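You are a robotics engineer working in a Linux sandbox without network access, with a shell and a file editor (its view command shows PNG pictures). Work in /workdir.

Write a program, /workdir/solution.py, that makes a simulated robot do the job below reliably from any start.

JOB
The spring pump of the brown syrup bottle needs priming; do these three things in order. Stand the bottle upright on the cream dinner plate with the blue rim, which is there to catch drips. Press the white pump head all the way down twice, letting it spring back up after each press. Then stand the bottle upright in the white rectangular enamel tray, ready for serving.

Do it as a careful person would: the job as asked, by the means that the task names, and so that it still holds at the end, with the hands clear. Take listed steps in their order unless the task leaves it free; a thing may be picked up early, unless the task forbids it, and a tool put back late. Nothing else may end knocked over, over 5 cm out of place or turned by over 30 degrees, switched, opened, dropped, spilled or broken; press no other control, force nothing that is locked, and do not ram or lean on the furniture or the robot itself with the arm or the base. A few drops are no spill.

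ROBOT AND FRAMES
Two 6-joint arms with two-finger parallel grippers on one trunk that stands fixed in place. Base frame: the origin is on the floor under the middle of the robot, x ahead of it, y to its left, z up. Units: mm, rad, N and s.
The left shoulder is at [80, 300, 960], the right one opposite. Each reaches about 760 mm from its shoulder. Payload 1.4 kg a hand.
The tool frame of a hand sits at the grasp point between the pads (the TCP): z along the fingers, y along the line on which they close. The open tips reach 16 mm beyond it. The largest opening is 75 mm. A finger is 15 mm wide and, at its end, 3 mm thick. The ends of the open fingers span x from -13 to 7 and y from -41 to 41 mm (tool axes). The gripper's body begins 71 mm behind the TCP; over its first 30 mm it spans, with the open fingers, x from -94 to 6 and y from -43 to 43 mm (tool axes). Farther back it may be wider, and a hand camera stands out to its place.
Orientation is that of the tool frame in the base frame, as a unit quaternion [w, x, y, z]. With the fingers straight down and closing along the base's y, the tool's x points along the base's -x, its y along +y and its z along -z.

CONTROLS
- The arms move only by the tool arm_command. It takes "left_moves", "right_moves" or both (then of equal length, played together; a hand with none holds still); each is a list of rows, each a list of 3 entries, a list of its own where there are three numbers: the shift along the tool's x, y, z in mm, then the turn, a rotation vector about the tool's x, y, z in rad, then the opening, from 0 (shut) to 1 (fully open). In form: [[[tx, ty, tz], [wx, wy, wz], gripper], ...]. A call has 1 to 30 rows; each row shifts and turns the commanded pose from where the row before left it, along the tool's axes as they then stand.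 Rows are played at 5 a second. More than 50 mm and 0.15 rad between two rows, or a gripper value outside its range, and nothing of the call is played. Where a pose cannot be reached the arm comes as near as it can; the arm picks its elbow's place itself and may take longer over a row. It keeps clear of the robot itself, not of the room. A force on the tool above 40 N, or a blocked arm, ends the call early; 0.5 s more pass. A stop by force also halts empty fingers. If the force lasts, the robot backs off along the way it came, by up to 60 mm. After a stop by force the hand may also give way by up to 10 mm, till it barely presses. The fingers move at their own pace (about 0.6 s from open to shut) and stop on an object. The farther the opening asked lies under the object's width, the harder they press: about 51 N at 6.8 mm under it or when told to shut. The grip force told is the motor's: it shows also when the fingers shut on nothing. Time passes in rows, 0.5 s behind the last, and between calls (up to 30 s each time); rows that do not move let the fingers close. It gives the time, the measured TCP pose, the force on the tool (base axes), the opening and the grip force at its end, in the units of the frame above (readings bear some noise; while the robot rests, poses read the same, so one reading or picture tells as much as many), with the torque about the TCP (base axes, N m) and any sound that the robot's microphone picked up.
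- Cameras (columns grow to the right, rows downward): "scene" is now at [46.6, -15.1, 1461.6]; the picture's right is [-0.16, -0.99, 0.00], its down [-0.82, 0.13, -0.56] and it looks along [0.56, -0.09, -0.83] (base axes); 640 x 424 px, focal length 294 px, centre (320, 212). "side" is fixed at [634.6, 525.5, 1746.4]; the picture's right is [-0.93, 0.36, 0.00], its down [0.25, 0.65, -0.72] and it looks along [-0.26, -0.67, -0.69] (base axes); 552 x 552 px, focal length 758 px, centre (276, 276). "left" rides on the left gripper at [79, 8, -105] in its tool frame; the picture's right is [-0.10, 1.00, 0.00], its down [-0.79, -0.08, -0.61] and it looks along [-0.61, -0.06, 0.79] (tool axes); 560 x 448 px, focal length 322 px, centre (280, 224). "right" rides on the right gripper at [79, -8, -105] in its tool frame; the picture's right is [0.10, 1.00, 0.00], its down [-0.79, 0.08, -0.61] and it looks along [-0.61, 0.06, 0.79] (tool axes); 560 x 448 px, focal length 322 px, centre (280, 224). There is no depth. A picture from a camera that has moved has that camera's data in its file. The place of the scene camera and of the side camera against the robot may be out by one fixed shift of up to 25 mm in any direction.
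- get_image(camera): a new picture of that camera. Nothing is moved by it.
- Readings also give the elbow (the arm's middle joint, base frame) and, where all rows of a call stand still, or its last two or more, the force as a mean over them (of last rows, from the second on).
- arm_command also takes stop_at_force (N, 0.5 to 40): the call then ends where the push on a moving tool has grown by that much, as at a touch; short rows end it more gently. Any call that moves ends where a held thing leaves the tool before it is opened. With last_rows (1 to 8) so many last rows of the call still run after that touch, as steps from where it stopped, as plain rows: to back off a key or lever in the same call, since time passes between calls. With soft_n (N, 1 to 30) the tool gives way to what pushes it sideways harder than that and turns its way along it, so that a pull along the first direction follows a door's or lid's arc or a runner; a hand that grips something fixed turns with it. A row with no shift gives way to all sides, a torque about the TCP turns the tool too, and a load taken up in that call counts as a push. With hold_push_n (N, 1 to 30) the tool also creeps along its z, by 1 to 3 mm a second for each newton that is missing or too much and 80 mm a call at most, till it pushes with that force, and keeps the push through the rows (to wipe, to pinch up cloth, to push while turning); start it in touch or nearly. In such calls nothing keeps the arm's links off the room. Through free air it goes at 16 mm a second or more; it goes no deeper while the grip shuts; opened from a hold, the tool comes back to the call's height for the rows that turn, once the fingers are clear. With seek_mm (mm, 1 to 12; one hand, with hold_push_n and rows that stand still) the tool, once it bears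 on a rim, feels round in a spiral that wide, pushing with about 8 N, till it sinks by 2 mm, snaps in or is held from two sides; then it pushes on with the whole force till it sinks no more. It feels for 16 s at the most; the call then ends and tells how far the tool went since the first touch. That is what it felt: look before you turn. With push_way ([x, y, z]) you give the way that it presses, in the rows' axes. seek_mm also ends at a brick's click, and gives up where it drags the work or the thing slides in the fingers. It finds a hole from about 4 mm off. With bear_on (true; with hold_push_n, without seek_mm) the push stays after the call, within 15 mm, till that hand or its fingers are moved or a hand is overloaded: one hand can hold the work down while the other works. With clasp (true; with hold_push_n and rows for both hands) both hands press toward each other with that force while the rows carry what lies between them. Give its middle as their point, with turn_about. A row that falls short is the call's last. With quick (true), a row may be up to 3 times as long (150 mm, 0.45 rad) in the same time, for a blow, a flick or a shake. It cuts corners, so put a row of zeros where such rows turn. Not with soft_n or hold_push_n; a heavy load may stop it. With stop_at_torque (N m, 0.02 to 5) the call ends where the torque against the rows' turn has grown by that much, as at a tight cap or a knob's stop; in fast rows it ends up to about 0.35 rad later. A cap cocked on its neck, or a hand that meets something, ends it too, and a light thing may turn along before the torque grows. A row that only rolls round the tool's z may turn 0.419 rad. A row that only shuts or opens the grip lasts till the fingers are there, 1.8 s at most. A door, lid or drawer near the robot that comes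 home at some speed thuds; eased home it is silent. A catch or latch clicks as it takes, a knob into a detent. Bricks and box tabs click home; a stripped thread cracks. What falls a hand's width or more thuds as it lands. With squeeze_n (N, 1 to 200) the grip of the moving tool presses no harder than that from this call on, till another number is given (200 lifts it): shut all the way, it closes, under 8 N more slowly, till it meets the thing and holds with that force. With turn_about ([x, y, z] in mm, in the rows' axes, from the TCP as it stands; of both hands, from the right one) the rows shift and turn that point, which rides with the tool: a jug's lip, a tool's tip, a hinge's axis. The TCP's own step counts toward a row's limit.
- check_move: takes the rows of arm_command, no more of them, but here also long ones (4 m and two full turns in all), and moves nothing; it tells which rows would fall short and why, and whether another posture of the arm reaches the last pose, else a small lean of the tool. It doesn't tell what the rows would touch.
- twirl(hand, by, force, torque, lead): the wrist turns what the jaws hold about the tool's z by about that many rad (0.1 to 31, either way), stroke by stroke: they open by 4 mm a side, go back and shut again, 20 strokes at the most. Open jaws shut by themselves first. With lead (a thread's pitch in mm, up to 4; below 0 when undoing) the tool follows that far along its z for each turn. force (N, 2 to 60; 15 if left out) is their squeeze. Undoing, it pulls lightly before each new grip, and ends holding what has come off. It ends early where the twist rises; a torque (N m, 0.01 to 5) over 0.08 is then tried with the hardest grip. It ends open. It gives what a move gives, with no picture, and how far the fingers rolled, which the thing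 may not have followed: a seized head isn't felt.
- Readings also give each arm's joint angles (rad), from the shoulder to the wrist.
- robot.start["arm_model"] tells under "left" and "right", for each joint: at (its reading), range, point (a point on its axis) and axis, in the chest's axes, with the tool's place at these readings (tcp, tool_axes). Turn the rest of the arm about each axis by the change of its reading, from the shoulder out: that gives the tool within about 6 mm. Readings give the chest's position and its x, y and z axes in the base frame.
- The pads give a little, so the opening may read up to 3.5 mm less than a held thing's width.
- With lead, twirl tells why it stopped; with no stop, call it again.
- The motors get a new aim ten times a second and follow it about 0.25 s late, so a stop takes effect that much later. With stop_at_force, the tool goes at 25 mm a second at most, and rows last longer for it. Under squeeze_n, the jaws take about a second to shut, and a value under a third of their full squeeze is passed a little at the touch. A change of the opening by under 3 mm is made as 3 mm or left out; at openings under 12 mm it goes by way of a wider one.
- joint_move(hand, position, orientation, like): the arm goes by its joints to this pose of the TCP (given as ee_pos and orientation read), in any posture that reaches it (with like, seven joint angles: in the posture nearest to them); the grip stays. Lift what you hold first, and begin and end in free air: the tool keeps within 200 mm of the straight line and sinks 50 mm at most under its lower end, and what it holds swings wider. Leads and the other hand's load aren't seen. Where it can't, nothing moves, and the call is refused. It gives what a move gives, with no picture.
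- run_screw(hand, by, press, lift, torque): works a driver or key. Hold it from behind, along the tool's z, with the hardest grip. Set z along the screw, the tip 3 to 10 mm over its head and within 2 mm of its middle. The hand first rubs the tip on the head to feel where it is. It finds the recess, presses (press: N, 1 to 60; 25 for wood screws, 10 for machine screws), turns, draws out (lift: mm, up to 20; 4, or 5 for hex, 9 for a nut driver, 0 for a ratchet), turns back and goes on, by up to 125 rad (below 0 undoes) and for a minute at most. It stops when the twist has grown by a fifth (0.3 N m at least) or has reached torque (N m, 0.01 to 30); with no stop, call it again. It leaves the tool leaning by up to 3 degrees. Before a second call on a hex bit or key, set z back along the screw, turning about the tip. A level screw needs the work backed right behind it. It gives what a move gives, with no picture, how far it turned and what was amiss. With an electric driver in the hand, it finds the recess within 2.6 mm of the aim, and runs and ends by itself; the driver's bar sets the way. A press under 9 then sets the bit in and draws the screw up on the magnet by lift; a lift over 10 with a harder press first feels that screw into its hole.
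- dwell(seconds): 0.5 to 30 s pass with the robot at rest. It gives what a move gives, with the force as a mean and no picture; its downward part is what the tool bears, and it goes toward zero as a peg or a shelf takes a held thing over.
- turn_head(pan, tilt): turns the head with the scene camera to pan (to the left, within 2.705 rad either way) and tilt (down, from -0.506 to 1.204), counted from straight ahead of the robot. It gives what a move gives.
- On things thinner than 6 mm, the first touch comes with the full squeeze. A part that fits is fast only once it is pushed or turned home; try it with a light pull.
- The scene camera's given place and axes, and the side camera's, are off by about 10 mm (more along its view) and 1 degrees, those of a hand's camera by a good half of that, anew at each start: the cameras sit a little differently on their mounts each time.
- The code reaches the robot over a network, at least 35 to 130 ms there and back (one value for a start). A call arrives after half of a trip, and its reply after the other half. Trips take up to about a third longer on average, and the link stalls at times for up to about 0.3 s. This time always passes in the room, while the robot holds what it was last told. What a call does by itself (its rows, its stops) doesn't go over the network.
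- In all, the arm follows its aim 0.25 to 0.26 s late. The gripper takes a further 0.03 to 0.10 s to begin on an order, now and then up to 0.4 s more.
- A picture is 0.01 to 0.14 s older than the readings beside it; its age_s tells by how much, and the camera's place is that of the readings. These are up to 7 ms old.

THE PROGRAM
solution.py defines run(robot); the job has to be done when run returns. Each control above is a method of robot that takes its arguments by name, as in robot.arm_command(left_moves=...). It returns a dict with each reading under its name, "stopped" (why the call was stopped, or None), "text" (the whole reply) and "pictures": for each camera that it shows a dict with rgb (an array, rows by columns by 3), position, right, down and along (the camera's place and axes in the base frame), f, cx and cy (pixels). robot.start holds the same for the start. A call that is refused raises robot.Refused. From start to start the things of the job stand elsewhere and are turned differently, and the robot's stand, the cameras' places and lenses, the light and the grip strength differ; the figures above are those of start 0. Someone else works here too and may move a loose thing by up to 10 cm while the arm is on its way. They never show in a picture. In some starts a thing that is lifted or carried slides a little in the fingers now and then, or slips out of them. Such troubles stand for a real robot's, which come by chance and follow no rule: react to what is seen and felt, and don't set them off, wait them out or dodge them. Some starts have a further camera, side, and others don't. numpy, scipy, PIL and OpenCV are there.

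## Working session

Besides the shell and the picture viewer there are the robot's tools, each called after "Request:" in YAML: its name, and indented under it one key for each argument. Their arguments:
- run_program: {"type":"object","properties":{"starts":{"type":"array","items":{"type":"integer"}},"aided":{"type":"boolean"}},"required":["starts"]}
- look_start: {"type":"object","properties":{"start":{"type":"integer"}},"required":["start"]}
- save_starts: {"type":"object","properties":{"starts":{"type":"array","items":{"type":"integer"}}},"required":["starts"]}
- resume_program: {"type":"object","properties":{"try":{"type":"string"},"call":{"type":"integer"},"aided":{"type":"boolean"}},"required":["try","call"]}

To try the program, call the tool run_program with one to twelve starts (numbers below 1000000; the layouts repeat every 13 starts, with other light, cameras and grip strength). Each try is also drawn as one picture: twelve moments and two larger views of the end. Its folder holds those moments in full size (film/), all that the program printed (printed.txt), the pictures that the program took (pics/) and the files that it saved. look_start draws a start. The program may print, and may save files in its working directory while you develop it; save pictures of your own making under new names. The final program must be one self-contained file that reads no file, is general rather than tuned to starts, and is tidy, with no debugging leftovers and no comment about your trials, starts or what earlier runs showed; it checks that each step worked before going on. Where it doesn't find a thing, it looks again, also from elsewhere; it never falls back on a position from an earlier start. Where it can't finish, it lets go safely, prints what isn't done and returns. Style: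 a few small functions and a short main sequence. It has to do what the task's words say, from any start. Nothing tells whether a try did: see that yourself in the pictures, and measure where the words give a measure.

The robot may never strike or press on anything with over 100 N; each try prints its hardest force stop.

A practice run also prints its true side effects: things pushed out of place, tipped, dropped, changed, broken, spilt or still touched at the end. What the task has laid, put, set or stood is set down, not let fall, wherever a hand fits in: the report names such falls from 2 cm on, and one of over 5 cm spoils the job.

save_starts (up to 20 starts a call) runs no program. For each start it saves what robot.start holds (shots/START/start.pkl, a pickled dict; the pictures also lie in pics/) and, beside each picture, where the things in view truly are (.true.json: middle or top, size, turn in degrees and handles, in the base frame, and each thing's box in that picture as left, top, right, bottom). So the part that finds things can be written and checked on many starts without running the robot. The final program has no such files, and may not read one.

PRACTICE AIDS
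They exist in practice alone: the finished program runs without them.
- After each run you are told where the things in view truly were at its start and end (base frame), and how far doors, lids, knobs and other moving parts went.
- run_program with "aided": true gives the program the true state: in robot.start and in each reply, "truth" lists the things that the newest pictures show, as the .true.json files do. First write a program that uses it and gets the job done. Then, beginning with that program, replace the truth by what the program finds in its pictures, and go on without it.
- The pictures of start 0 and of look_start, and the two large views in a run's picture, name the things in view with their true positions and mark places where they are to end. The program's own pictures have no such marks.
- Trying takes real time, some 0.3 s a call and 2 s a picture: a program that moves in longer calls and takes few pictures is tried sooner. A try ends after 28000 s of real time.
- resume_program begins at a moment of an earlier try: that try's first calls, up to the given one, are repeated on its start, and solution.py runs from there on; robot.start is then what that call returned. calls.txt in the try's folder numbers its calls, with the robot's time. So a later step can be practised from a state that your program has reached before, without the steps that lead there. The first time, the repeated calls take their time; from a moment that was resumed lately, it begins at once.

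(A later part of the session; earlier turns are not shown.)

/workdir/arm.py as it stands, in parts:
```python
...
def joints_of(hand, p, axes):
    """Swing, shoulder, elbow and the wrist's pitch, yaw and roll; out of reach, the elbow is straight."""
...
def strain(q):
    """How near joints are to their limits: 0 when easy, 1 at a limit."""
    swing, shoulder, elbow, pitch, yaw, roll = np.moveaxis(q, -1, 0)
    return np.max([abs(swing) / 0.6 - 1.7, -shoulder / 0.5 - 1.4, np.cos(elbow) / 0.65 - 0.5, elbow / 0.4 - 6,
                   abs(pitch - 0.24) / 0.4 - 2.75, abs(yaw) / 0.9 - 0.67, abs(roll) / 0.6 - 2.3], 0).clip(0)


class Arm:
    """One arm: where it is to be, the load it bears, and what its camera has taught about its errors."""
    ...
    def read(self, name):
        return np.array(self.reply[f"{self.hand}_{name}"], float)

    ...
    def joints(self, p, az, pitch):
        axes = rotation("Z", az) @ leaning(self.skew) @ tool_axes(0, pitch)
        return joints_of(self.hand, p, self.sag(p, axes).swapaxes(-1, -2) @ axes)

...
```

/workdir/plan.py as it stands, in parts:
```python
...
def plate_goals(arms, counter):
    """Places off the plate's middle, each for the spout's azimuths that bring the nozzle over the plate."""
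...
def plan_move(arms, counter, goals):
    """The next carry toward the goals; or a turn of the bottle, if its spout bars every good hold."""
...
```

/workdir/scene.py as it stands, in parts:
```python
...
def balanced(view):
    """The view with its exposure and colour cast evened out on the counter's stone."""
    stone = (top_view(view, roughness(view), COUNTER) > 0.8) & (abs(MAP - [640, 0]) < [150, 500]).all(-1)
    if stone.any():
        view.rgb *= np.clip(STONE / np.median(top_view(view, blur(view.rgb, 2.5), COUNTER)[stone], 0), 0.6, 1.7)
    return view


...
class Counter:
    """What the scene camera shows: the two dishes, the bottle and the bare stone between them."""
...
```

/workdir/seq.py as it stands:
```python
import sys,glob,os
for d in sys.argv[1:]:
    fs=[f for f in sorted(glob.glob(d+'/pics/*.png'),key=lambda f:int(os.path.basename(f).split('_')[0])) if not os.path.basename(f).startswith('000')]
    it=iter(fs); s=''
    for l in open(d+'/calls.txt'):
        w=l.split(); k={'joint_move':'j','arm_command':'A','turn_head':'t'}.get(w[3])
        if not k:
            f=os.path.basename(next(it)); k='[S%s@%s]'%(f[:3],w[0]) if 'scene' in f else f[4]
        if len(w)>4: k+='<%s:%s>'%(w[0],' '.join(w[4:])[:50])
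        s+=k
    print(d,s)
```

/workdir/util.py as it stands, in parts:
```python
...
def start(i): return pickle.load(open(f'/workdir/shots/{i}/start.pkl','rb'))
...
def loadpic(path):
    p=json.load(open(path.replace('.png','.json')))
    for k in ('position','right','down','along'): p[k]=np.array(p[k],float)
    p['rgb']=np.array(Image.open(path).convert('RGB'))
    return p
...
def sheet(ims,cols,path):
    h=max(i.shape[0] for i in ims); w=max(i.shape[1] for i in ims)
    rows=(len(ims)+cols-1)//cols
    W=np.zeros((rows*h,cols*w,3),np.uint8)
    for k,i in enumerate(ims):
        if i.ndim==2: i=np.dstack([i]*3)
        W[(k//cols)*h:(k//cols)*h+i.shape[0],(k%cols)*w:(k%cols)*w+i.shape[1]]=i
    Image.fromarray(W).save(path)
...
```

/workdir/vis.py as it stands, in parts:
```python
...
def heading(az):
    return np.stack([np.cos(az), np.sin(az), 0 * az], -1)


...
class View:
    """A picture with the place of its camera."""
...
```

Request:
run_program:
  starts: [150,118,160,161,162,163,164,165,166,167,168,169]

```text
start 150: the program ran to its end; ended at 255 s after 310 calls; force stops 0; side effects: none; picture: runs/034_start150/film.png
truly, at the start (base frame, mm): cocoa syrup bottle middle [463.0, -53.0, 977.0], turned 86.0 degrees; dirty plate middle [581.0, -341.0, 912.0], turned -166.0 degrees; syrup pump middle [486.0, -55.0, 1080.0], slid to -0.0 (shut 0.0, open 16.0); enamel tray middle [515.0, 361.0, 915.0], turned -119.0 degrees; right window cupboard door middle [408.0, -304.0, 504.0], turned to 0.0 degrees (shut 0.0, open 88.0); left window cupboard door middle [408.0, 139.0, 503.0], turned to 0.0 degrees (shut 0.0, open 100.0); top kitchen drawer middle [610.0, 573.0, 752.0], slid to 0.0 (shut 0.0, open 432.0)
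truly, at the end (base frame, mm): cocoa syrup bottle middle [530.0, 369.0, 981.0], turned 144.0 degrees; dirty plate middle [581.0, -341.0, 912.0], turned -166.0 degrees; syrup pump middle [544.0, 387.0, 1084.0], slid to -0.0 (shut 0.0, open 16.0); enamel tray middle [515.0, 361.0, 915.0], turned -119.0 degrees
truly, parts that move: syrup pump slides from 0 (shut) to 16 (open) mm: -0 at the start, -0 to 16 on the way, -0 at the end; right window cupboard door turns from 0 (shut) to 88 (open) degrees: 0 at the start, 0 to 0 on the way, 0 at the end; left window cupboard door turns from 0 (shut) to 100 (open) degrees: 0 at the start, 0 to 0 on the way, 0 at the end; top kitchen drawer slides from 0 (shut) to 432 (open) mm: 0 at the start, 0 to 0 on the way, 0 at the end
Setback: the bottle may have been moved.
The bottle is primed and stands in the tray.

start 118: the program ran to its end; ended at 324 s after 405 calls; force stops 0; side effects: none; picture: runs/034_start118/film.png
truly, at the start (base frame, mm): cocoa syrup bottle middle [504.0, -47.0, 977.0], turned -62.0 degrees; dirty plate middle [584.0, -318.0, 912.0], turned 125.0 degrees; syrup pump middle [484.0, -58.0, 1080.0], slid to -0.0 (shut 0.0, open 16.0); enamel tray middle [496.0, 313.0, 915.0], turned -51.0 degrees; left window cupboard door middle [408.0, 239.0, 503.0], turned to 0.0 degrees (shut 0.0, open 100.0); right window cupboard door middle [408.0, -204.0, 504.0], turned to 0.0 degrees (shut 0.0, open 88.0)
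truly, at the end (base frame, mm): cocoa syrup bottle middle [494.0, 303.0, 981.0], turned 132.0 degrees; dirty plate middle [584.0, -318.0, 912.0], turned 125.0 degrees; syrup pump middle [512.0, 319.0, 1084.0], slid to -0.0 (shut 0.0, open 16.0); enamel tray middle [496.0, 313.0, 915.0], turned -51.0 degrees
truly, parts that move: syrup pump slides from 0 (shut) to 16 (open) mm: -0 at the start, -0 to 16 on the way, -0 at the end; left window cupboard door turns from 0 (shut) to 100 (open) degrees: 0 at the start, 0 to 0 on the way, 0 at the end; right window cupboard door turns from 0 (shut) to 88 (open) degrees: 0 at the start, 0 to 0 on the way, 0 at the end
The bottle is primed and stands in the tray.

start 160: the program ran to its end; ended at 258 s after 284 calls; force stops 0; side effects: none; picture: runs/034_start160/film.png
truly, at the start (base frame, mm): cocoa syrup bottle middle [608.0, -24.0, 977.0], turned 89.0 degrees; dirty plate middle [473.0, -305.0, 912.0], turned 95.0 degrees; syrup pump middle [631.0, -24.0, 1080.0], slid to -0.0 (shut 0.0, open 16.0); enamel tray middle [459.0, 285.0, 915.0], turned 43.0 degrees; top kitchen drawer middle [560.0, 523.0, 752.0], slid to 0.0 (shut 0.0, open 432.0)
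truly, at the end (base frame, mm): cocoa syrup bottle middle [435.0, 286.0, 981.0], turned 117.0 degrees; dirty plate middle [473.0, -305.0, 912.0], turned 95.0 degrees; syrup pump middle [456.0, 296.0, 1084.0], slid to -0.0 (shut 0.0, open 16.0); enamel tray middle [459.0, 285.0, 915.0], turned 43.0 degrees
truly, parts that move: syrup pump slides from 0 (shut) to 16 (open) mm: -0 at the start, -0 to 16 on the way, -0 at the end; top kitchen drawer slides from 0 (shut) to 432 (open) mm: 0 at the start, 0 to 0 on the way, 0 at the end
The bottle is primed and stands in the tray.

start 161: the program ran to its end; ended at 198 s after 241 calls; force stops 0; side effects: none; picture: runs/034_start161/film.png
truly, at the start (base frame, mm): cocoa syrup bottle middle [638.0, 77.0, 977.0], turned 152.0 degrees; dirty plate middle [517.0, -259.0, 912.0], turned 86.0 degrees; syrup pump middle [649.0, 97.0, 1080.0], slid to -0.0 (shut 0.0, open 16.0); enamel tray middle [496.0, 319.0, 915.0], turned -134.0 degrees; right window cupboard door middle [408.0, -254.0, 504.0], turned to 0.0 degrees (shut 0.0, open 88.0); top kitchen drawer middle [610.0, 623.0, 752.0], slid to 0.0 (shut 0.0, open 432.0); left window cupboard door middle [408.0, 189.0, 503.0], turned to 0.0 degrees (shut 0.0, open 100.0)
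truly, at the end (base frame, mm): cocoa syrup bottle middle [493.0, 314.0, 981.0], turned 167.0 degrees; dirty plate middle [517.0, -259.0, 912.0], turned 86.0 degrees; syrup pump middle [498.0, 336.0, 1084.0], slid to -0.0 (shut 0.0, open 16.0); enamel tray middle [496.0, 319.0, 915.0], turned -134.0 degrees
truly, parts that move: syrup pump slides from 0 (shut) to 16 (open) mm: -0 at the start, -0 to 16 on the way, -0 at the end; right window cupboard door turns from 0 (shut) to 88 (open) degrees: 0 at the start, 0 to 0 on the way, 0 at the end; top kitchen drawer slides from 0 (shut) to 432 (open) mm: 0 at the start, 0 to 0 on the way, 0 at the end; left window cupboard door turns from 0 (shut) to 100 (open) degrees: 0 at the start, 0 to 0 on the way, 0 at the end
The bottle is primed and stands in the tray.

start 162: the program ran to its end; ended at 12 s after 10 calls; force stops 0; side effects: none; picture: runs/034_start162/film.png
truly, at the start (base frame, mm): cocoa syrup bottle middle [632.0, -68.0, 977.0], turned -88.0 degrees; dirty plate middle [561.0, -295.0, 912.0], turned -92.0 degrees; syrup pump middle [609.0, -69.0, 1080.0], slid to -0.0 (shut 0.0, open 16.0); enamel tray middle [527.0, 213.0, 915.0], turned -103.0 degrees; top kitchen drawer middle [610.0, 473.0, 752.0], slid to 0.0 (shut 0.0, open 432.0); right window cupboard door middle [408.0, -404.0, 504.0], turned to 0.0 degrees (shut 0.0, open 88.0)
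truly, at the end (base frame, mm): cocoa syrup bottle middle [632.0, -68.0, 977.0], turned -88.0 degrees; dirty plate middle [561.0, -295.0, 912.0], turned -92.0 degrees; syrup pump middle [609.0, -69.0, 1080.0], slid to -0.0 (shut 0.0, open 16.0); enamel tray middle [527.0, 213.0, 915.0], turned -103.0 degrees; tin of board oil middle [860.0, -200.0, 911.0], turned -90.0 degrees; dirty mug middle [821.0, -380.0, 948.0], turned 180.0 degrees; white tub middle [800.0, 44.0, 925.0], turned -90.0 degrees; kitchen roll middle [880.0, -540.0, 1015.0], turned -90.0 degrees
truly, parts that move: syrup pump slides from 0 (shut) to 16 (open) mm: -0 at the start, -0 to -0 on the way, -0 at the end; top kitchen drawer slides from 0 (shut) to 432 (open) mm: 0 at the start, 0 to 0 on the way, 0 at the end; right window cupboard door turns from 0 (shut) to 88 (open) degrees: 0 at the start, 0 to 0 on the way, 0 at the end
Setback: a pose is out of the right arm's reach.
Setback: a pose is out of the right arm's reach.
Setback: a pose is out of the right arm's reach.
Setback: a pose is out of the right arm's reach.
Setback: a pose is out of the right arm's reach.
Setback: a pose is out of the right arm's reach.
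Setback: a pose is out of the right arm's reach.
Setback: a pose is out of the right arm's reach.
Setback: a pose is out of the right arm's reach.
Setback: a pose is out of the right arm's reach.
Setback: a pose is out of the right arm's reach.
Setback: a pose is out of the right arm's reach.
Setback: a pose is out of the right arm's reach.
Not done: stand the bottle on the plate; press the pump twice; stand the bottle in the tray

start 163: the program ran to its end; ended at 291 s after 353 calls; force stops 0; side effects: none; picture: runs/034_start163/film.png
truly, at the start (base frame, mm): cocoa syrup bottle middle [463.0, -53.0, 977.0], turned 86.0 degrees; dirty plate middle [581.0, -341.0, 912.0], turned -166.0 degrees; syrup pump middle [486.0, -55.0, 1080.0], slid to -0.0 (shut 0.0, open 16.0); enamel tray middle [515.0, 361.0, 915.0], turned -119.0 degrees; right window cupboard door middle [408.0, -304.0, 504.0], turned to 0.0 degrees (shut 0.0, open 88.0); top kitchen drawer middle [610.0, 573.0, 752.0], slid to 0.0 (shut 0.0, open 432.0); left window cupboard door middle [408.0, 139.0, 503.0], turned to 0.0 degrees (shut 0.0, open 100.0)
truly, at the end (base frame, mm): cocoa syrup bottle middle [512.0, 358.0, 981.0], turned 138.0 degrees; dirty plate middle [581.0, -341.0, 912.0], turned -166.0 degrees; syrup pump middle [528.0, 375.0, 1084.0], slid to -0.0 (shut 0.0, open 16.0); enamel tray middle [519.0, 359.0, 915.0], turned -119.0 degrees
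truly, parts that move: syrup pump slides from 0 (shut) to 16 (open) mm: -0 at the start, -0 to 16 on the way, -0 at the end; right window cupboard door turns from 0 (shut) to 88 (open) degrees: 0 at the start, 0 to 0 on the way, 0 at the end; top kitchen drawer slides from 0 (shut) to 432 (open) mm: 0 at the start, 0 to 0 on the way, 0 at the end; left window cupboard door turns from 0 (shut) to 100 (open) degrees: 0 at the start, 0 to 0 on the way, 0 at the end; shutter crank turns from 0 (shut) to 3600 (open) degrees: 2614.7 at the start, 2614.7 to 2614.7 on the way, 2614.7 at the end
Setback: stopped (left hand): the held thing left the tool; the commanded pose is now the measured one.
The bottle is primed and stands in the tray.

start 164: the program ran to its end; ended at 175 s after 215 calls; force stops 0; side effects: none; picture: runs/034_start164/film.png
truly, at the start (base frame, mm): cocoa syrup bottle middle [413.0, -80.0, 977.0], turned -163.0 degrees; dirty plate middle [431.0, -315.0, 912.0], turned 98.0 degrees; syrup pump middle [406.0, -58.0, 1080.0], slid to -0.0 (shut 0.0, open 16.0); enamel tray middle [459.0, 268.0, 915.0], turned 115.0 degrees; white tub middle [672.0, 110.0, 925.0], turned -90.0 degrees
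truly, at the end (base frame, mm): cocoa syrup bottle middle [466.0, 254.0, 981.0], turned -132.0 degrees; dirty plate middle [431.0, -315.0, 912.0], turned 98.0 degrees; syrup pump middle [449.0, 269.0, 1084.0], slid to -0.0 (shut 0.0, open 16.0); enamel tray middle [459.0, 268.0, 915.0], turned 114.0 degrees
truly, parts that move: syrup pump slides from 0 (shut) to 16 (open) mm: -0 at the start, -0 to 16 on the way, -0 at the end; top kitchen drawer slides from 0 (shut) to 432 (open) mm: 0 at the start, 0 to 0 on the way, 0 at the end
The bottle is primed and stands in the tray.

start 165: the program ran to its end; ended at 298 s after 349 calls; force stops 0; side effects: none; picture: runs/034_start165/film.png
truly, at the start (base frame, mm): cocoa syrup bottle middle [472.0, 55.0, 977.0], turned 19.0 degrees; dirty plate middle [467.0, -273.0, 912.0], turned -82.0 degrees; syrup pump middle [479.0, 33.0, 1080.0], slid to -0.0 (shut 0.0, open 16.0); enamel tray middle [502.0, 351.0, 915.0], turned -31.0 degrees; left window cupboard door middle [408.0, 189.0, 503.0], turned to 0.0 degrees (shut 0.0, open 100.0); right window cupboard door middle [408.0, -254.0, 504.0], turned to 0.0 degrees (shut 0.0, open 88.0)
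truly, at the end (base frame, mm): cocoa syrup bottle middle [507.0, 346.0, 981.0], turned 133.0 degrees; dirty plate middle [467.0, -273.0, 912.0], turned -82.0 degrees; syrup pump middle [524.0, 362.0, 1084.0], slid to -0.0 (shut 0.0, open 16.0); enamel tray middle [502.0, 351.0, 915.0], turned -31.0 degrees
truly, parts that move: syrup pump slides from 0 (shut) to 16 (open) mm: -0 at the start, -0 to 16 on the way, -0 at the end; left window cupboard door turns from 0 (shut) to 100 (open) degrees: 0 at the start, 0 to 0 on the way, 0 at the end; right window cupboard door turns from 0 (shut) to 88 (open) degrees: 0 at the start, 0 to 0 on the way, 0 at the end; top kitchen drawer slides from 0 (shut) to 432 (open) mm: 0 at the start, 0 to 0 on the way, 0 at the end
The bottle is primed and stands in the tray.

start 166: the program ran to its end; ended at 202 s after 245 calls; force stops 0; side effects: none; picture: runs/034_start166/film.png
truly, at the start (base frame, mm): cocoa syrup bottle middle [504.0, 22.0, 977.0], turned -137.0 degrees; dirty plate middle [542.0, -326.0, 912.0], turned -62.0 degrees; syrup pump middle [488.0, 39.0, 1080.0], slid to -0.0 (shut 0.0, open 16.0); enamel tray middle [572.0, 254.0, 915.0], turned 12.0 degrees; left window cupboard door middle [408.0, 239.0, 503.0], turned to 0.0 degrees (shut 0.0, open 100.0); right window cupboard door middle [408.0, -204.0, 504.0], turned to 0.0 degrees (shut 0.0, open 88.0)
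truly, at the end (base frame, mm): cocoa syrup bottle middle [546.0, 252.0, 981.0], turned -139.0 degrees; dirty plate middle [542.0, -326.0, 912.0], turned -63.0 degrees; syrup pump middle [531.0, 269.0, 1084.0], slid to -0.0 (shut 0.0, open 16.0); enamel tray middle [572.0, 254.0, 915.0], turned 12.0 degrees
truly, parts that move: syrup pump slides from 0 (shut) to 16 (open) mm: -0 at the start, -0 to 16 on the way, -0 at the end; left window cupboard door turns from 0 (shut) to 100 (open) degrees: 0 at the start, 0 to 0 on the way, 0 at the end; right window cupboard door turns from 0 (shut) to 88 (open) degrees: 0 at the start, 0 to 0 on the way, 0 at the end
The bottle is primed and stands in the tray.

start 167: the program ran to its end; ended at 254 s after 292 calls; force stops 0; side effects: none; picture: runs/034_start167/film.png
truly, at the start (base frame, mm): cocoa syrup bottle middle [541.0, -45.0, 977.0], turned 65.0 degrees; dirty plate middle [689.0, -293.0, 912.0], turned 30.0 degrees; syrup pump middle [562.0, -55.0, 1080.0], slid to -0.0 (shut 0.0, open 16.0); enamel tray middle [592.0, 277.0, 915.0], turned 9.0 degrees; right window cupboard door middle [508.0, -304.0, 504.0], turned to 0.0 degrees (shut 0.0, open 88.0)
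truly, at the end (base frame, mm): cocoa syrup bottle middle [576.0, 276.0, 981.0], turned 126.0 degrees; dirty plate middle [689.0, -293.0, 912.0], turned 30.0 degrees; syrup pump middle [594.0, 290.0, 1084.0], slid to -0.0 (shut 0.0, open 16.0); enamel tray middle [592.0, 277.0, 915.0], turned 9.0 degrees
truly, parts that move: syrup pump slides from 0 (shut) to 16 (open) mm: -0 at the start, -0 to 16 on the way, -0 at the end; right window cupboard door turns from 0 (shut) to 88 (open) degrees: 0 at the start, 0 to 0 on the way, 0 at the end; top kitchen drawer slides from 0 (shut) to 432 (open) mm: 0 at the start, 0 to 0 on the way, 0 at the end
Setback: stopped (right hand): the arm was blocked (hand on something outside); the commanded pose is now the measured one.
The bottle is primed and stands in the tray.

start 168: the program ran to its end; ended at 182 s after 227 calls; force stops 0; side effects: none; picture: runs/034_start168/film.png
truly, at the start (base frame, mm): cocoa syrup bottle middle [662.0, 89.0, 977.0], turned 22.0 degrees; dirty plate middle [434.0, -157.0, 912.0], turned -75.0 degrees; syrup pump middle [670.0, 68.0, 1080.0], slid to -0.0 (shut 0.0, open 16.0); enamel tray middle [473.0, 210.0, 915.0], turned -72.0 degrees; dirty mug middle [771.0, -230.0, 948.0], turned 180.0 degrees; kitchen roll middle [830.0, -390.0, 1015.0], turned -90.0 degrees; tin of board oil middle [810.0, -50.0, 911.0], turned -90.0 degrees
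truly, at the end (base frame, mm): cocoa syrup bottle middle [467.0, 215.0, 981.0], turned 12.0 degrees; dirty plate middle [434.0, -157.0, 912.0], turned -75.0 degrees; syrup pump middle [472.0, 192.0, 1084.0], slid to -0.0 (shut 0.0, open 16.0); enamel tray middle [473.0, 210.0, 915.0], turned -72.0 degrees
truly, parts that move: syrup pump slides from 0 (shut) to 16 (open) mm: -0 at the start, -0 to 16 on the way, -0 at the end
The bottle is primed and stands in the tray.

start 169: the program ran to its end; ended at 236 s after 290 calls; force stops 0; side effects: none; picture: runs/034_start169/film.png
truly, at the start (base frame, mm): cocoa syrup bottle middle [421.0, -81.0, 977.0], turned -73.0 degrees; dirty plate middle [505.0, -417.0, 912.0], turned 173.0 degrees; syrup pump middle [399.0, -88.0, 1080.0], slid to -0.0 (shut 0.0, open 16.0); enamel tray middle [496.0, 88.0, 915.0], turned -7.0 degrees
truly, at the end (base frame, mm): cocoa syrup bottle middle [491.0, 85.0, 981.0], turned 54.0 degrees; dirty plate middle [505.0, -417.0, 912.0], turned 173.0 degrees; syrup pump middle [509.0, 71.0, 1084.0], slid to -0.0 (shut 0.0, open 16.0); enamel tray middle [496.0, 88.0, 915.0], turned -7.0 degrees
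truly, parts that move: syrup pump slides from 0 (shut) to 16 (open) mm: -0 at the start, -0 to 16 on the way, -0 at the end
The bottle is primed and stands in the tray.
```

```bash
cd /workdir && python3 seq.py runs/034_start162 runs/034_start163 runs/034_start167; cat runs/034_start162/calls.txt; python3 - <<'E'
import util,cv2,numpy as np,glob
ims=[]
for f in sorted(glob.glob('runs/034_start162/pics/*.png')):
    if '000_' in f: continue
    p=util.loadpic(f); im=p['rgb'].copy(); cv2.putText(im,f.split('/')[-1],(4,20),0,0.7,(255,255,0),2); ims.append(im); print(f,p['position'],p['along'])
util.sheet(ims,2,'m1.png')
E
```

```text
runs/034_start162 jjt[S004@4]rjrjrj
runs/034_start163 jjt[S004@4]rjrjjrjjjrjjrjrjrAjjjjjjjjjjjjjjjjjjjj[S048@43]jj[S051@46]jjjjjjjjjjjAAjjjjjj[S074@66][S075@67]jjjrAjjjrjjrjjrjrjrjrjrjrjrjrjrjrjrjrjjjjjjrjrjrjrjrjrjrjrjrjrjrjrjrjrjjjjjjrjAAjjjjjj[S171@154][S172@155]jjjrjjjrjjrjrjrAjjjjjjjjjrjjjjjjjjjjjjrjjjjjjjjjjjjjjjjjjjjjjj[S242@218]jj[S245@221]jj[S248@224]jjjjjjjjjjjjAAjjjjjj[S270@245]ljljjljjjljjljljlAjjjjjjjjjjjljjjjjjjjjjjjjjjjjjjAAjjjjjj[S332@303]ljljjljjljjljljlAjjjjjjjjjjjj[S363@333]jjjjjjjjjjjAAjjjjjj[S384@353]
runs/034_start167 jjt[S004@4]rjrjjrjjjrjjrjrjrAjjjjjjjjjjjjjjjjjjjjjj[S052@45]jjjjjjjjjjjjAAjjjjjj[S076@66][S077@67]jjjrAjjrjjrjjrjrjrjrjrjrjrjrjrjrjrjjAAjjjjjj[S129@112]rjrjjrAjjrjjrjjrjrjrjrjrjrjrjrjrjrjrjrjrjjjjjjrjAAjjjjjj[S192@169][S193@170]jjjrjjrjjrjjrjrAjjjjjjjjjjjjjjjjjjjjjj[S235@209]jjjjjjjjjjjjAAjjjjjj[S257@230]ljljjljjljjljjljlAjjjjjjjjjjjjjjjjjjjjjj[S301@271]jjjjjjjjjjjjAAjjjjjj[S323@292]
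1 1.3 s joint_move
2 2.5 s joint_move
3 3.8 s turn_head
4 3.9 s get_image
5 6.9 s get_image
6 8.7 s joint_move
7 8.8 s get_image
8 9.7 s joint_move
9 9.8 s get_image
10 12.4 s joint_move
runs/034_start162/pics/004_scene.png [  58.8   -0.  1474. ] [ 6.611e-01 -3.000e-04 -7.503e-01]
runs/034_start162/pics/005_right.png [ 213.5 -307.2 1254.1] [0.8714 0.0587 0.4872]
runs/034_start162/pics/007_right.png [ 539.3 -361.8 1017.2] [0.1858 0.9361 0.2985]
runs/034_start162/pics/010_right.png [ 539.3 -361.8 1016.9] [0.1859 0.9362 0.2981]
```

View /workdir/m1.png

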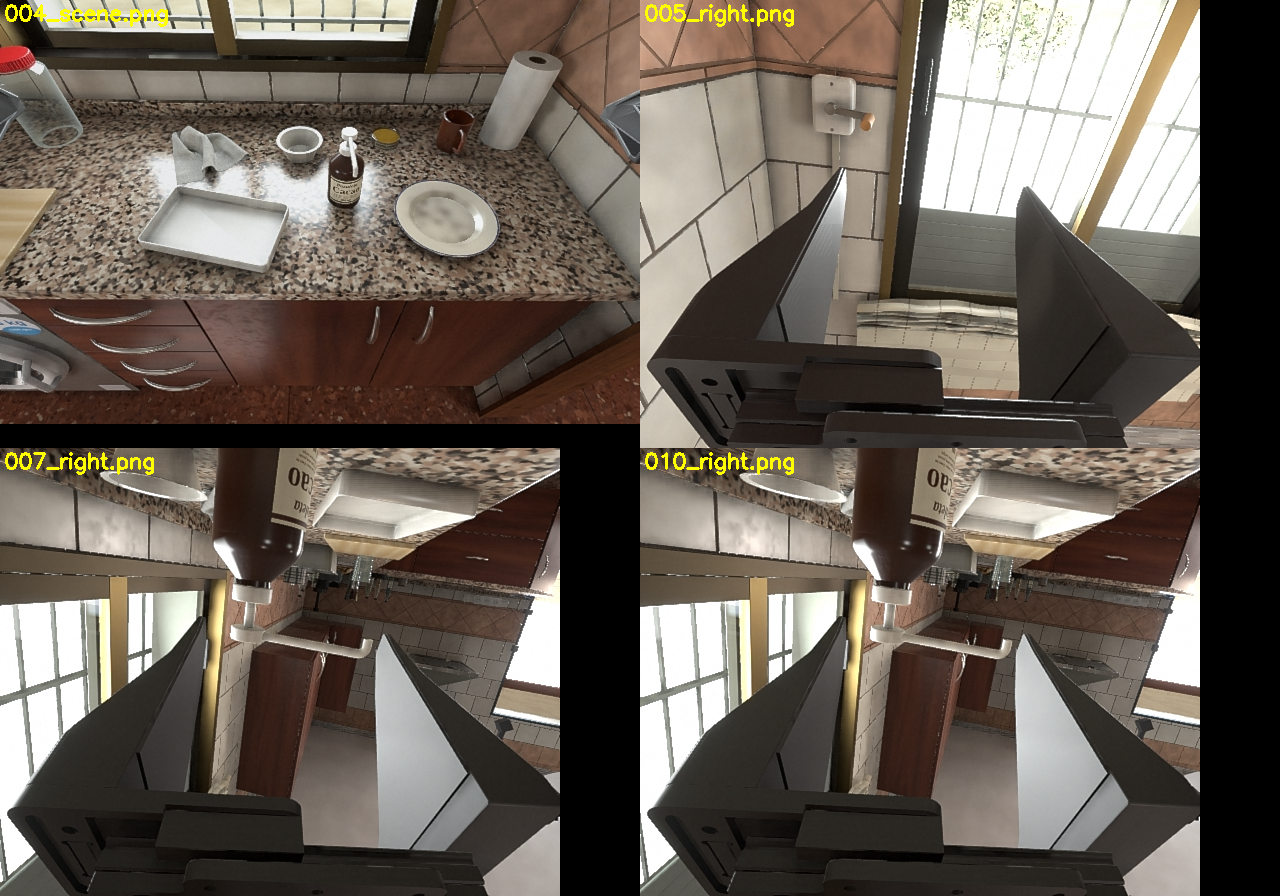

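View /workdir/runs/034_start163/film.png

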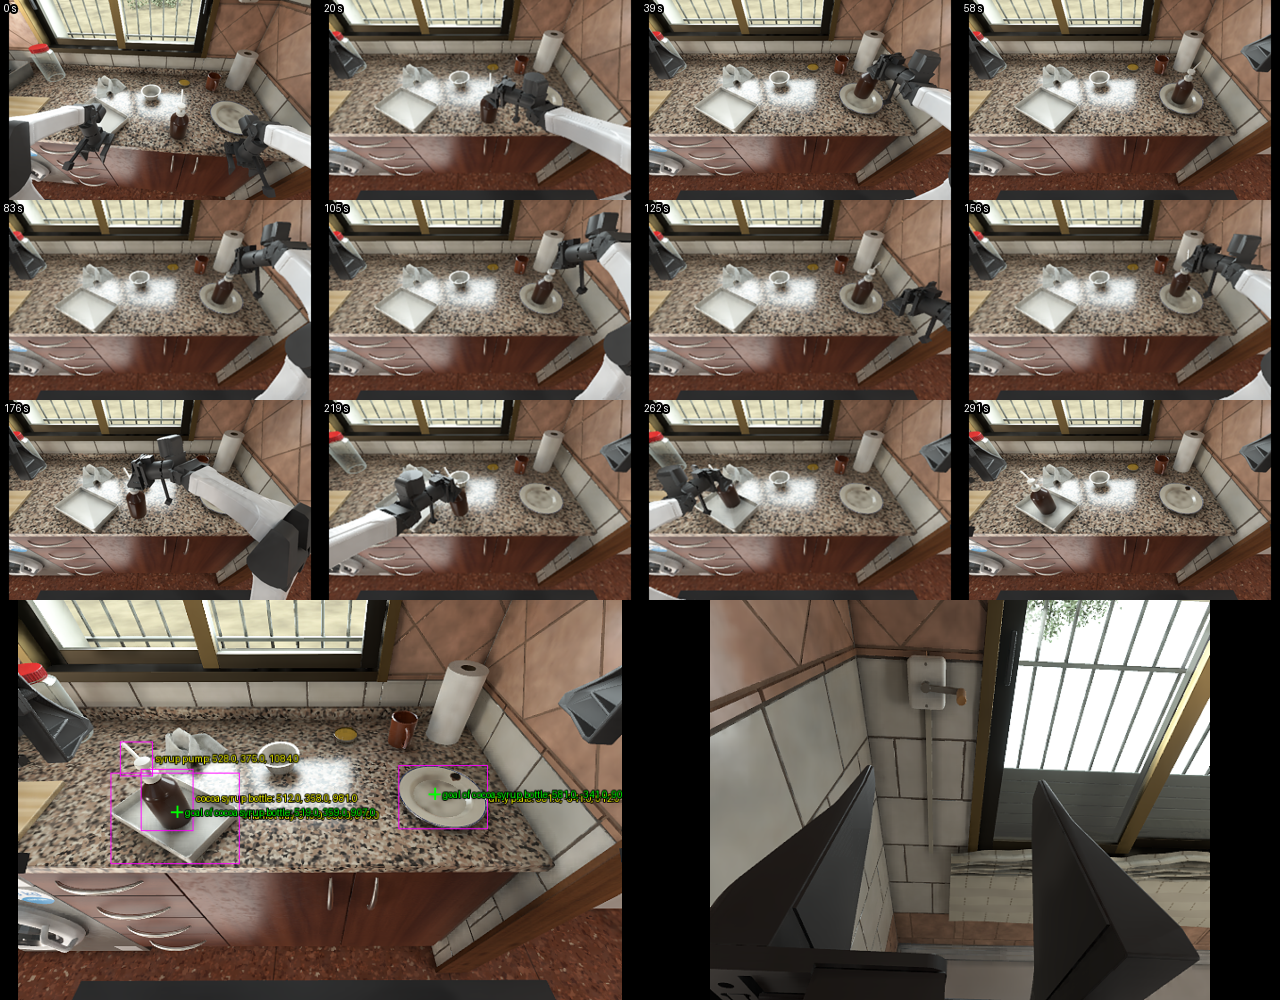

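```bash
cd /workdir && python3 - <<'E'
import util,numpy as np,solution as S
np.set_printoptions(precision=3,suppress=True,linewidth=200)
s=util.start(150)
for h in ('left','right'):
    m=s['arm_model'][h]
    for j in (m['joints'] if isinstance(m,dict) and 'joints' in m else m): print(h,j)
    R=S.Rot.from_quat(np.roll(s[h+'_orientation'],-1)).as_matrix(); print(s[h+'_joint angles'],S.joints_of(h,np.array(s[h+'_ee_pos']),R))
class R: start=s
arms=[S.Arm(R,h) for h in S.SIDE]; c=S.Counter(R); print(c.read(S.balanced(S.View(util.loadpic('runs/034_start162/pics/004_scene.png')))),c.foot,np.degrees(c.spout))
mv=S.plan_move(arms,c,S.plate_goals(arms,c)); print(type(mv).__name__,mv.arm.hand,mv[1:])
a=mv.arm; az=mv.pick_az if hasattr(mv,'pick_az') else mv.az; pitch=max(getattr(mv,'pitch',0),S.LOOK_PITCH); collar=c.foot+S.GRIP*S.UP
for rise in (90,45,0):
    for back in (190,160,130,115,100,65,0):
        q=a.joints(collar-back*S.heading(az)+(10+rise)*S.UP,az,pitch); print(rise,back,q,'%.3f'%S.strain(q))
E
python3 t_sunk.py runs/034_start167
```

```text
left at
left range
left point
left axis
left slides
left tcp
left tool_axes
[0.003, 0.136, 0.0, 2.061, 0.929, 1.567, -0.005] [-0.003  0.135  1.822  1.168  0.004  0.005]
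right at
right range
right point
right axis
right slides
right tcp
right tool_axes
[0.0, 0.138, 0.0, 2.066, 0.935, 1.566, -0.005] [ 0.001  0.137  1.827  1.176 -0.006 -0.007]
None [613.865 -57.856 900.   ] -178.0
Carry right (np.float64(0.0), np.float64(1.3089969389957474), np.float64(0.2617993877991496), array([ 548.162, -293.486,  905.   ]))
90 190 [-0.164  0.884  0.     1.997 -1.208 -1.293] 1.643
90 160 [-0.102  0.882  0.     1.849 -1.187 -1.131] 1.272
90 130 [-0.041  0.885  0.     1.716 -1.159 -0.991] 1.038
90 115 [-0.011  0.888  0.     1.656 -1.143 -0.929] 1.038
90 100 [ 0.019  0.892  0.     1.601 -1.126 -0.872] 1.038
90 65 [ 0.086  0.905  0.     1.486 -1.083 -0.758] 1.038
90 0 [ 0.202  0.936  0.     1.32  -0.998 -0.601] 1.038
45 190 [-0.164  0.949  0.     1.932 -1.208 -1.293] 1.480
45 160 [-0.102  0.948  0.     1.783 -1.187 -1.131] 1.107
45 130 [-0.041  0.951  0.     1.65  -1.159 -0.991] 1.038
45 115 [-0.011  0.955  0.     1.589 -1.143 -0.929] 1.038
45 100 [ 0.019  0.959  0.     1.533 -1.126 -0.872] 1.038
45 65 [ 0.086  0.972  0.     1.418 -1.083 -0.758] 1.038
45 0 [ 0.202  1.004  0.     1.252 -0.998 -0.601] 1.038
0 190 [-0.164  0.879  0.29   1.712 -1.208 -1.293] 0.974
0 160 [-0.102  0.8    0.45   1.48  -1.187 -1.131] 0.885
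0 130 [-0.041  0.768  0.526  1.307 -1.159 -0.991] 0.830
0 115 [-0.011  0.763  0.544  1.237 -1.143 -0.929] 0.817
0 100 [ 0.019  0.765  0.55   1.178 -1.126 -0.872] 0.812
0 65 [ 0.086  0.792  0.522  1.077 -1.083 -0.758] 0.834
0 0 [ 0.202  0.948  0.266  1.042 -0.998 -0.601] 0.985
034_start167  | 5.8 8.6 11.2 13.8 14.0 (sup 0.64)  | 9.3 10.9 14.7 13.6 15.2 (sup 0.61)
```

```bash
cd /workdir; python3 - <<'E'
import util,numpy as np
s=util.start(150)
for h in ('left','right'):
    m=s['arm_model'][h]; print(np.array(m['range']).round(3).tolist()); print(m['at']); print(np.array(m['axis']).round(2).tolist())
E
sed -n 18,135p arm.py; sed -n 34,75p job.py
```

```text
[[-2.583, 3.019], [-1.536, 2.059], [0.0, 0.0], [0.035, 3.054], [-1.536, 1.536], [0.035, 3.107], [-2.059, 2.059]]
[0.00332, 0.13596, 0.0, 2.06176, 0.92852, 1.56748, -0.00541]
[[0.0, 0.0, -1.0], [0.0, 1.0, 0.0], [0.0, 0.0, 0.0], [0.0, 1.0, 0.0], [0.0, 1.0, 0.0], [1.0, -0.0, 0.02], [-0.02, 0.0, 1.0]]
[[-2.583, 3.019], [-1.536, 2.059], [0.0, 0.0], [0.035, 3.054], [-1.536, 1.536], [0.035, 3.107], [-2.059, 2.059]]
[0.0007, 0.13806, 0.0, 2.06612, 0.93585, 1.56486, -0.00576]
[[0.0, 0.0, 1.0], [-0.0, 1.0, 0.0], [0.0, 0.0, 0.0], [-0.0, 1.0, 0.0], [-0.0, 1.0, 0.0], [-1.0, -0.0, -0.0], [0.0, 0.01, -1.0]]
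def arm_base(hand):
    return np.array([60.0, 300.0 * SIDE[hand], 960.0])


def joints_of(hand, p, axes):
    """Swing, shoulder, elbow and the wrist's pitch, yaw and roll; out of reach, the elbow is straight."""
    wrist = p + axes @ WRIST - arm_base(hand)
    m = rotation("Z", -bearing(wrist)) @ axes
    slope = np.arctan2(m[..., 0, 2], m[..., 2, 2]) % (2 * np.pi)
    r, z = np.hypot(wrist[..., 0], wrist[..., 1]) - 20 - LINK * np.sin(slope), wrist[..., 2] - LINK * np.cos(slope)
    elbow = np.arccos(np.clip((r * r + z * z - UPPER_ARM ** 2 - FOREARM ** 2) / (2 * UPPER_ARM * FOREARM), -1, 1))
    shoulder = np.arctan2(r, z) - np.arctan2(FOREARM * np.sin(elbow), UPPER_ARM + FOREARM * np.cos(elbow))
    return np.stack([bearing(wrist), shoulder, elbow, slope - shoulder - elbow,
                     -np.arcsin(m[..., 1, 2]), np.arctan2(m[..., 1, 0], m[..., 1, 1])], -1)


def pose_of(hand, q):
    slopes, lengths = np.cumsum(q[..., 1:4], -1), np.array([UPPER_ARM, FOREARM, LINK])
    r, z = 20 + np.sin(slopes) @ lengths, np.cos(slopes) @ lengths
    axes = rotation("Z", q[..., 0]) @ rotation("YXZ", slopes[..., 2], q[..., 4], q[..., 5])
    return arm_base(hand) + r[..., None] * heading(q[..., 0]) + z[..., None] * UP - axes @ WRIST, axes


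def levers(hand, q):
    """The lever of an upright force at the TCP about each joint."""
    return (pose_of(hand, q[..., None, :] + 1e-4 * np.eye(6))[0][..., 2] - pose_of(hand, q)[0][..., 2:]) / 1e-4


def strain(q):
    """How near joints are to their limits: 0 when easy, 1 at a limit."""
    swing, shoulder, elbow, pitch, yaw, roll = np.moveaxis(q, -1, 0)
    return np.max([abs(swing) / 0.6 - 1.7, -shoulder / 0.5 - 1.4, np.cos(elbow) / 0.65 - 0.5, elbow / 0.4 - 6,
                   abs(pitch - 0.24) / 0.4 - 2.75, abs(yaw) / 0.9 - 0.67, abs(roll) / 0.6 - 2.3], 0).clip(0)


class Arm:
    """One arm: where it is to be, the load it bears, and what its camera has taught about its errors."""

    def __init__(self, robot, hand):
        self.robot, self.hand, self.reply = robot, hand, robot.start
        self.p, self.az, self.pitch, self.load = self.read("ee_pos"), 0.0, 0.0, 0.0
        self.offset, self.offsets = np.zeros(3), [np.zeros(2)]  # from the scene camera's places to this arm's
        self.lean = np.zeros(3)  # of the hand against its readings
        self.width, self.skew, self.hang = 0.0, np.zeros(3), 0.0  # how the bottle sits in the fingers
        self.approach, self.failures = None, []  # azimuths: the present one, and those that met a setback
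        self.gap = 0.0  # how far the hand is still short of its goal at the bottle
        self.open_pictures = [robot.start["pictures"][hand]]
        axes, view = Rot.from_quat(np.roll(self.read("orientation"), -1)).as_matrix(), View(self.open_pictures[0])
        self.told_mount = self.mount = axes.T @ (view.place - self.p), axes.T @ view.axes

    def read(self, name):
        return np.array(self.reply[f"{self.hand}_{name}"], float)

    def sag(self, p, axes):
        """The turn from the hand's axes as read to its true ones."""
        swing = rotation("Z", bearing(p + axes @ WRIST - arm_base(self.hand)))
        return swing @ leaning(self.lean) @ swing.swapaxes(-1, -2)

    def joints(self, p, az, pitch):
        axes = rotation("Z", az) @ leaning(self.skew) @ tool_axes(0, pitch)
        return joints_of(self.hand, p, self.sag(p, axes).swapaxes(-1, -2) @ axes)

    def reaches(self, p, az, pitch):
        return strain(self.joints(p, az, pitch)) < 1

    def move(self, p, az=None, pitch=None):
        """Go to a pose, with each joint told so much more as the load bends it back."""
        az, pitch = self.az if az is None else az, self.pitch if pitch is None else pitch
        if not self.reaches(p, az, pitch):
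            raise Setback(f"a pose is out of the {self.hand} arm's reach")
        q = self.joints(p, az, pitch)
        position, axes = pose_of(self.hand, q + GIVE * levers(self.hand, q) * self.load)
        self.reply = self.robot.joint_move(hand=self.hand, position=position.tolist(),
                                           orientation=np.roll(Rot.from_matrix(axes).as_quat(), 1).tolist(),
                                           like=self.read("joint angles").tolist())
        self.p, self.az, self.pitch = np.array(p), az, pitch
        log_move(self)  # DEV
        if self.reply["stopped"]:
            self.p, self.load = self.read("ee_pos"), max(self.load, 0.0) if self.read("grip_width") > 6 else 0.0
            raise Setback(self.reply["stopped"])

    def go(self, p, pitch=None, step=50):
        """Move in a straight line."""
        start, first, count = self.p, self.pitch, int(np.linalg.norm(p - self.p) / step) + 1
        for share in np.arange(1, count + 1) / count:
            self.move(start + (p - start) * share, pitch=first if pitch is None else first + (pitch - first) * share)

    def bear(self, p, az=None, gain=1.0, step=14):
        """One step toward p against an unknown load, which is learned from how far the last step fell short."""
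        height = self.read("ee_pos")[2]
        give = GIVE @ levers(self.hand, self.joints(self.p, self.az, self.pitch)) ** 2
        self.load += gain * (self.p[2] - height) / give
        self.move(at_height(p[:2], height + np.clip(p[2] - height, -step, step)), az)

    def relax(self, toward=None):
        """Let go of the load gradually and stay at the height reached."""
        end = self.p if toward is None else toward
        for x, y, self.load in np.linspace([*self.p[:2], self.load], [*end[:2], 0], int(abs(self.load) / 5) + 2)[1:]:
            self.move(np.array([x, y, self.read("ee_pos")[2]]))

    def grip(self, opening):
        self.reply = self.robot.arm_command(**{f"{self.hand}_moves": [[[0, 0, 0], [0, 0, 0], opening]] * 3})
        log_move(self)  # DEV
        return self.read("grip_width")

    def park(self):
        self.skew, self.hang, place = np.zeros(3), 0.0, np.array([330.0, 300.0 * SIDE[self.hand], 1310.0])
        if np.any(self.p != place):
            self.move(place, 0.0, 0.17)

    def hulls(self):
        """Corners round the hand and round the forearm, as the scene camera has them."""
        ball, wrist = unit(grid(*[[-1.0, -0.3, 0.3, 1]] * 3)), self.p + tool_axes(self.az, self.pitch) @ WRIST
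        return [np.vstack([end + radius * ball, wrist + 72 * ball]) - self.offset
                for end, radius in ((self.p, 25), (self.read("elbow"), 55))]

    def learn_mount(self, picture=None):
        """Find the camera's place on the hand anew with one more picture of the open fingers."""

def face_bottle(arm, counter, az, pitch):
    """Bring the open hand down in front of the bottle and find it there; gives the way to its collar."""
    collar, pitch = counter.foot + GRIP * UP + arm.offset, max(pitch, LOOK_PITCH)
    stands = [collar - back * heading(az) + 10 * UP for back in STANDOFFS]
    pairs = [(stand + rise * UP, stand) for rise in (90, 45, 0) for stand in stands]
    above, stand = next((pair for pair in pairs if arm.reaches(np.array(pair), az, pitch).all()), pairs[-1])
    arm.learn_mount()
    arm.approach, arm.gap = az, (collar - stand) @ heading(az)
    arm.move(above, az, pitch)
    arm.learn_mount()
    arm.go(stand)
    fit, way = sight(arm, Fit(collar, np.zeros(2), 0, 0), 0.08, wide=True)
    arm.straighten(fit.lean)
    offset = arm.read("ee_pos") + way - GRIP * UP - counter.foot
    log("  offset", offset)  # DEV
    if np.linalg.norm(offset[:2]) > 75:
        raise Setback("the bottle has been moved")
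    arm.offset = offset
    return way


def close_in(arm, way, goal, pitch, stations):
    """Steer the TCP by its camera to the place goal from the collar, stopping short by stations on the way."""
    stations = [short for short in stations if short < np.linalg.norm((way + goal)[:2]) - 15]
    for short, gain in [(short, 1.0) for short in (*stations, 0)] + [(0, 0.7)] * 5:
        last, arm.gap = Fit(arm.read("ee_pos") + way, np.zeros(2), 0, 0), short
        arm.go(arm.p + gain * (way + goal) - short * heading(arm.az), pitch if short < 100 else arm.pitch, 40)
        fit, way = sight(arm, last, 0.03)
        if np.linalg.norm(fit.collar - last.collar) > max(16, 0.55 * short):
            raise Setback("the bottle has been moved")
        if short > 60:
            arm.straighten(fit.lean)
        if short == 0 and abs(way + goal).max() < 4:
            break
    if np.linalg.norm(way + goal) > 7:
        raise Setback("the hand does not settle at the bottle")
    return fit, way


def confirm(arm, counter, way):
    """Make sure that the bottle stands where it was surveyed: seen there, or met with an offset met before."""
```

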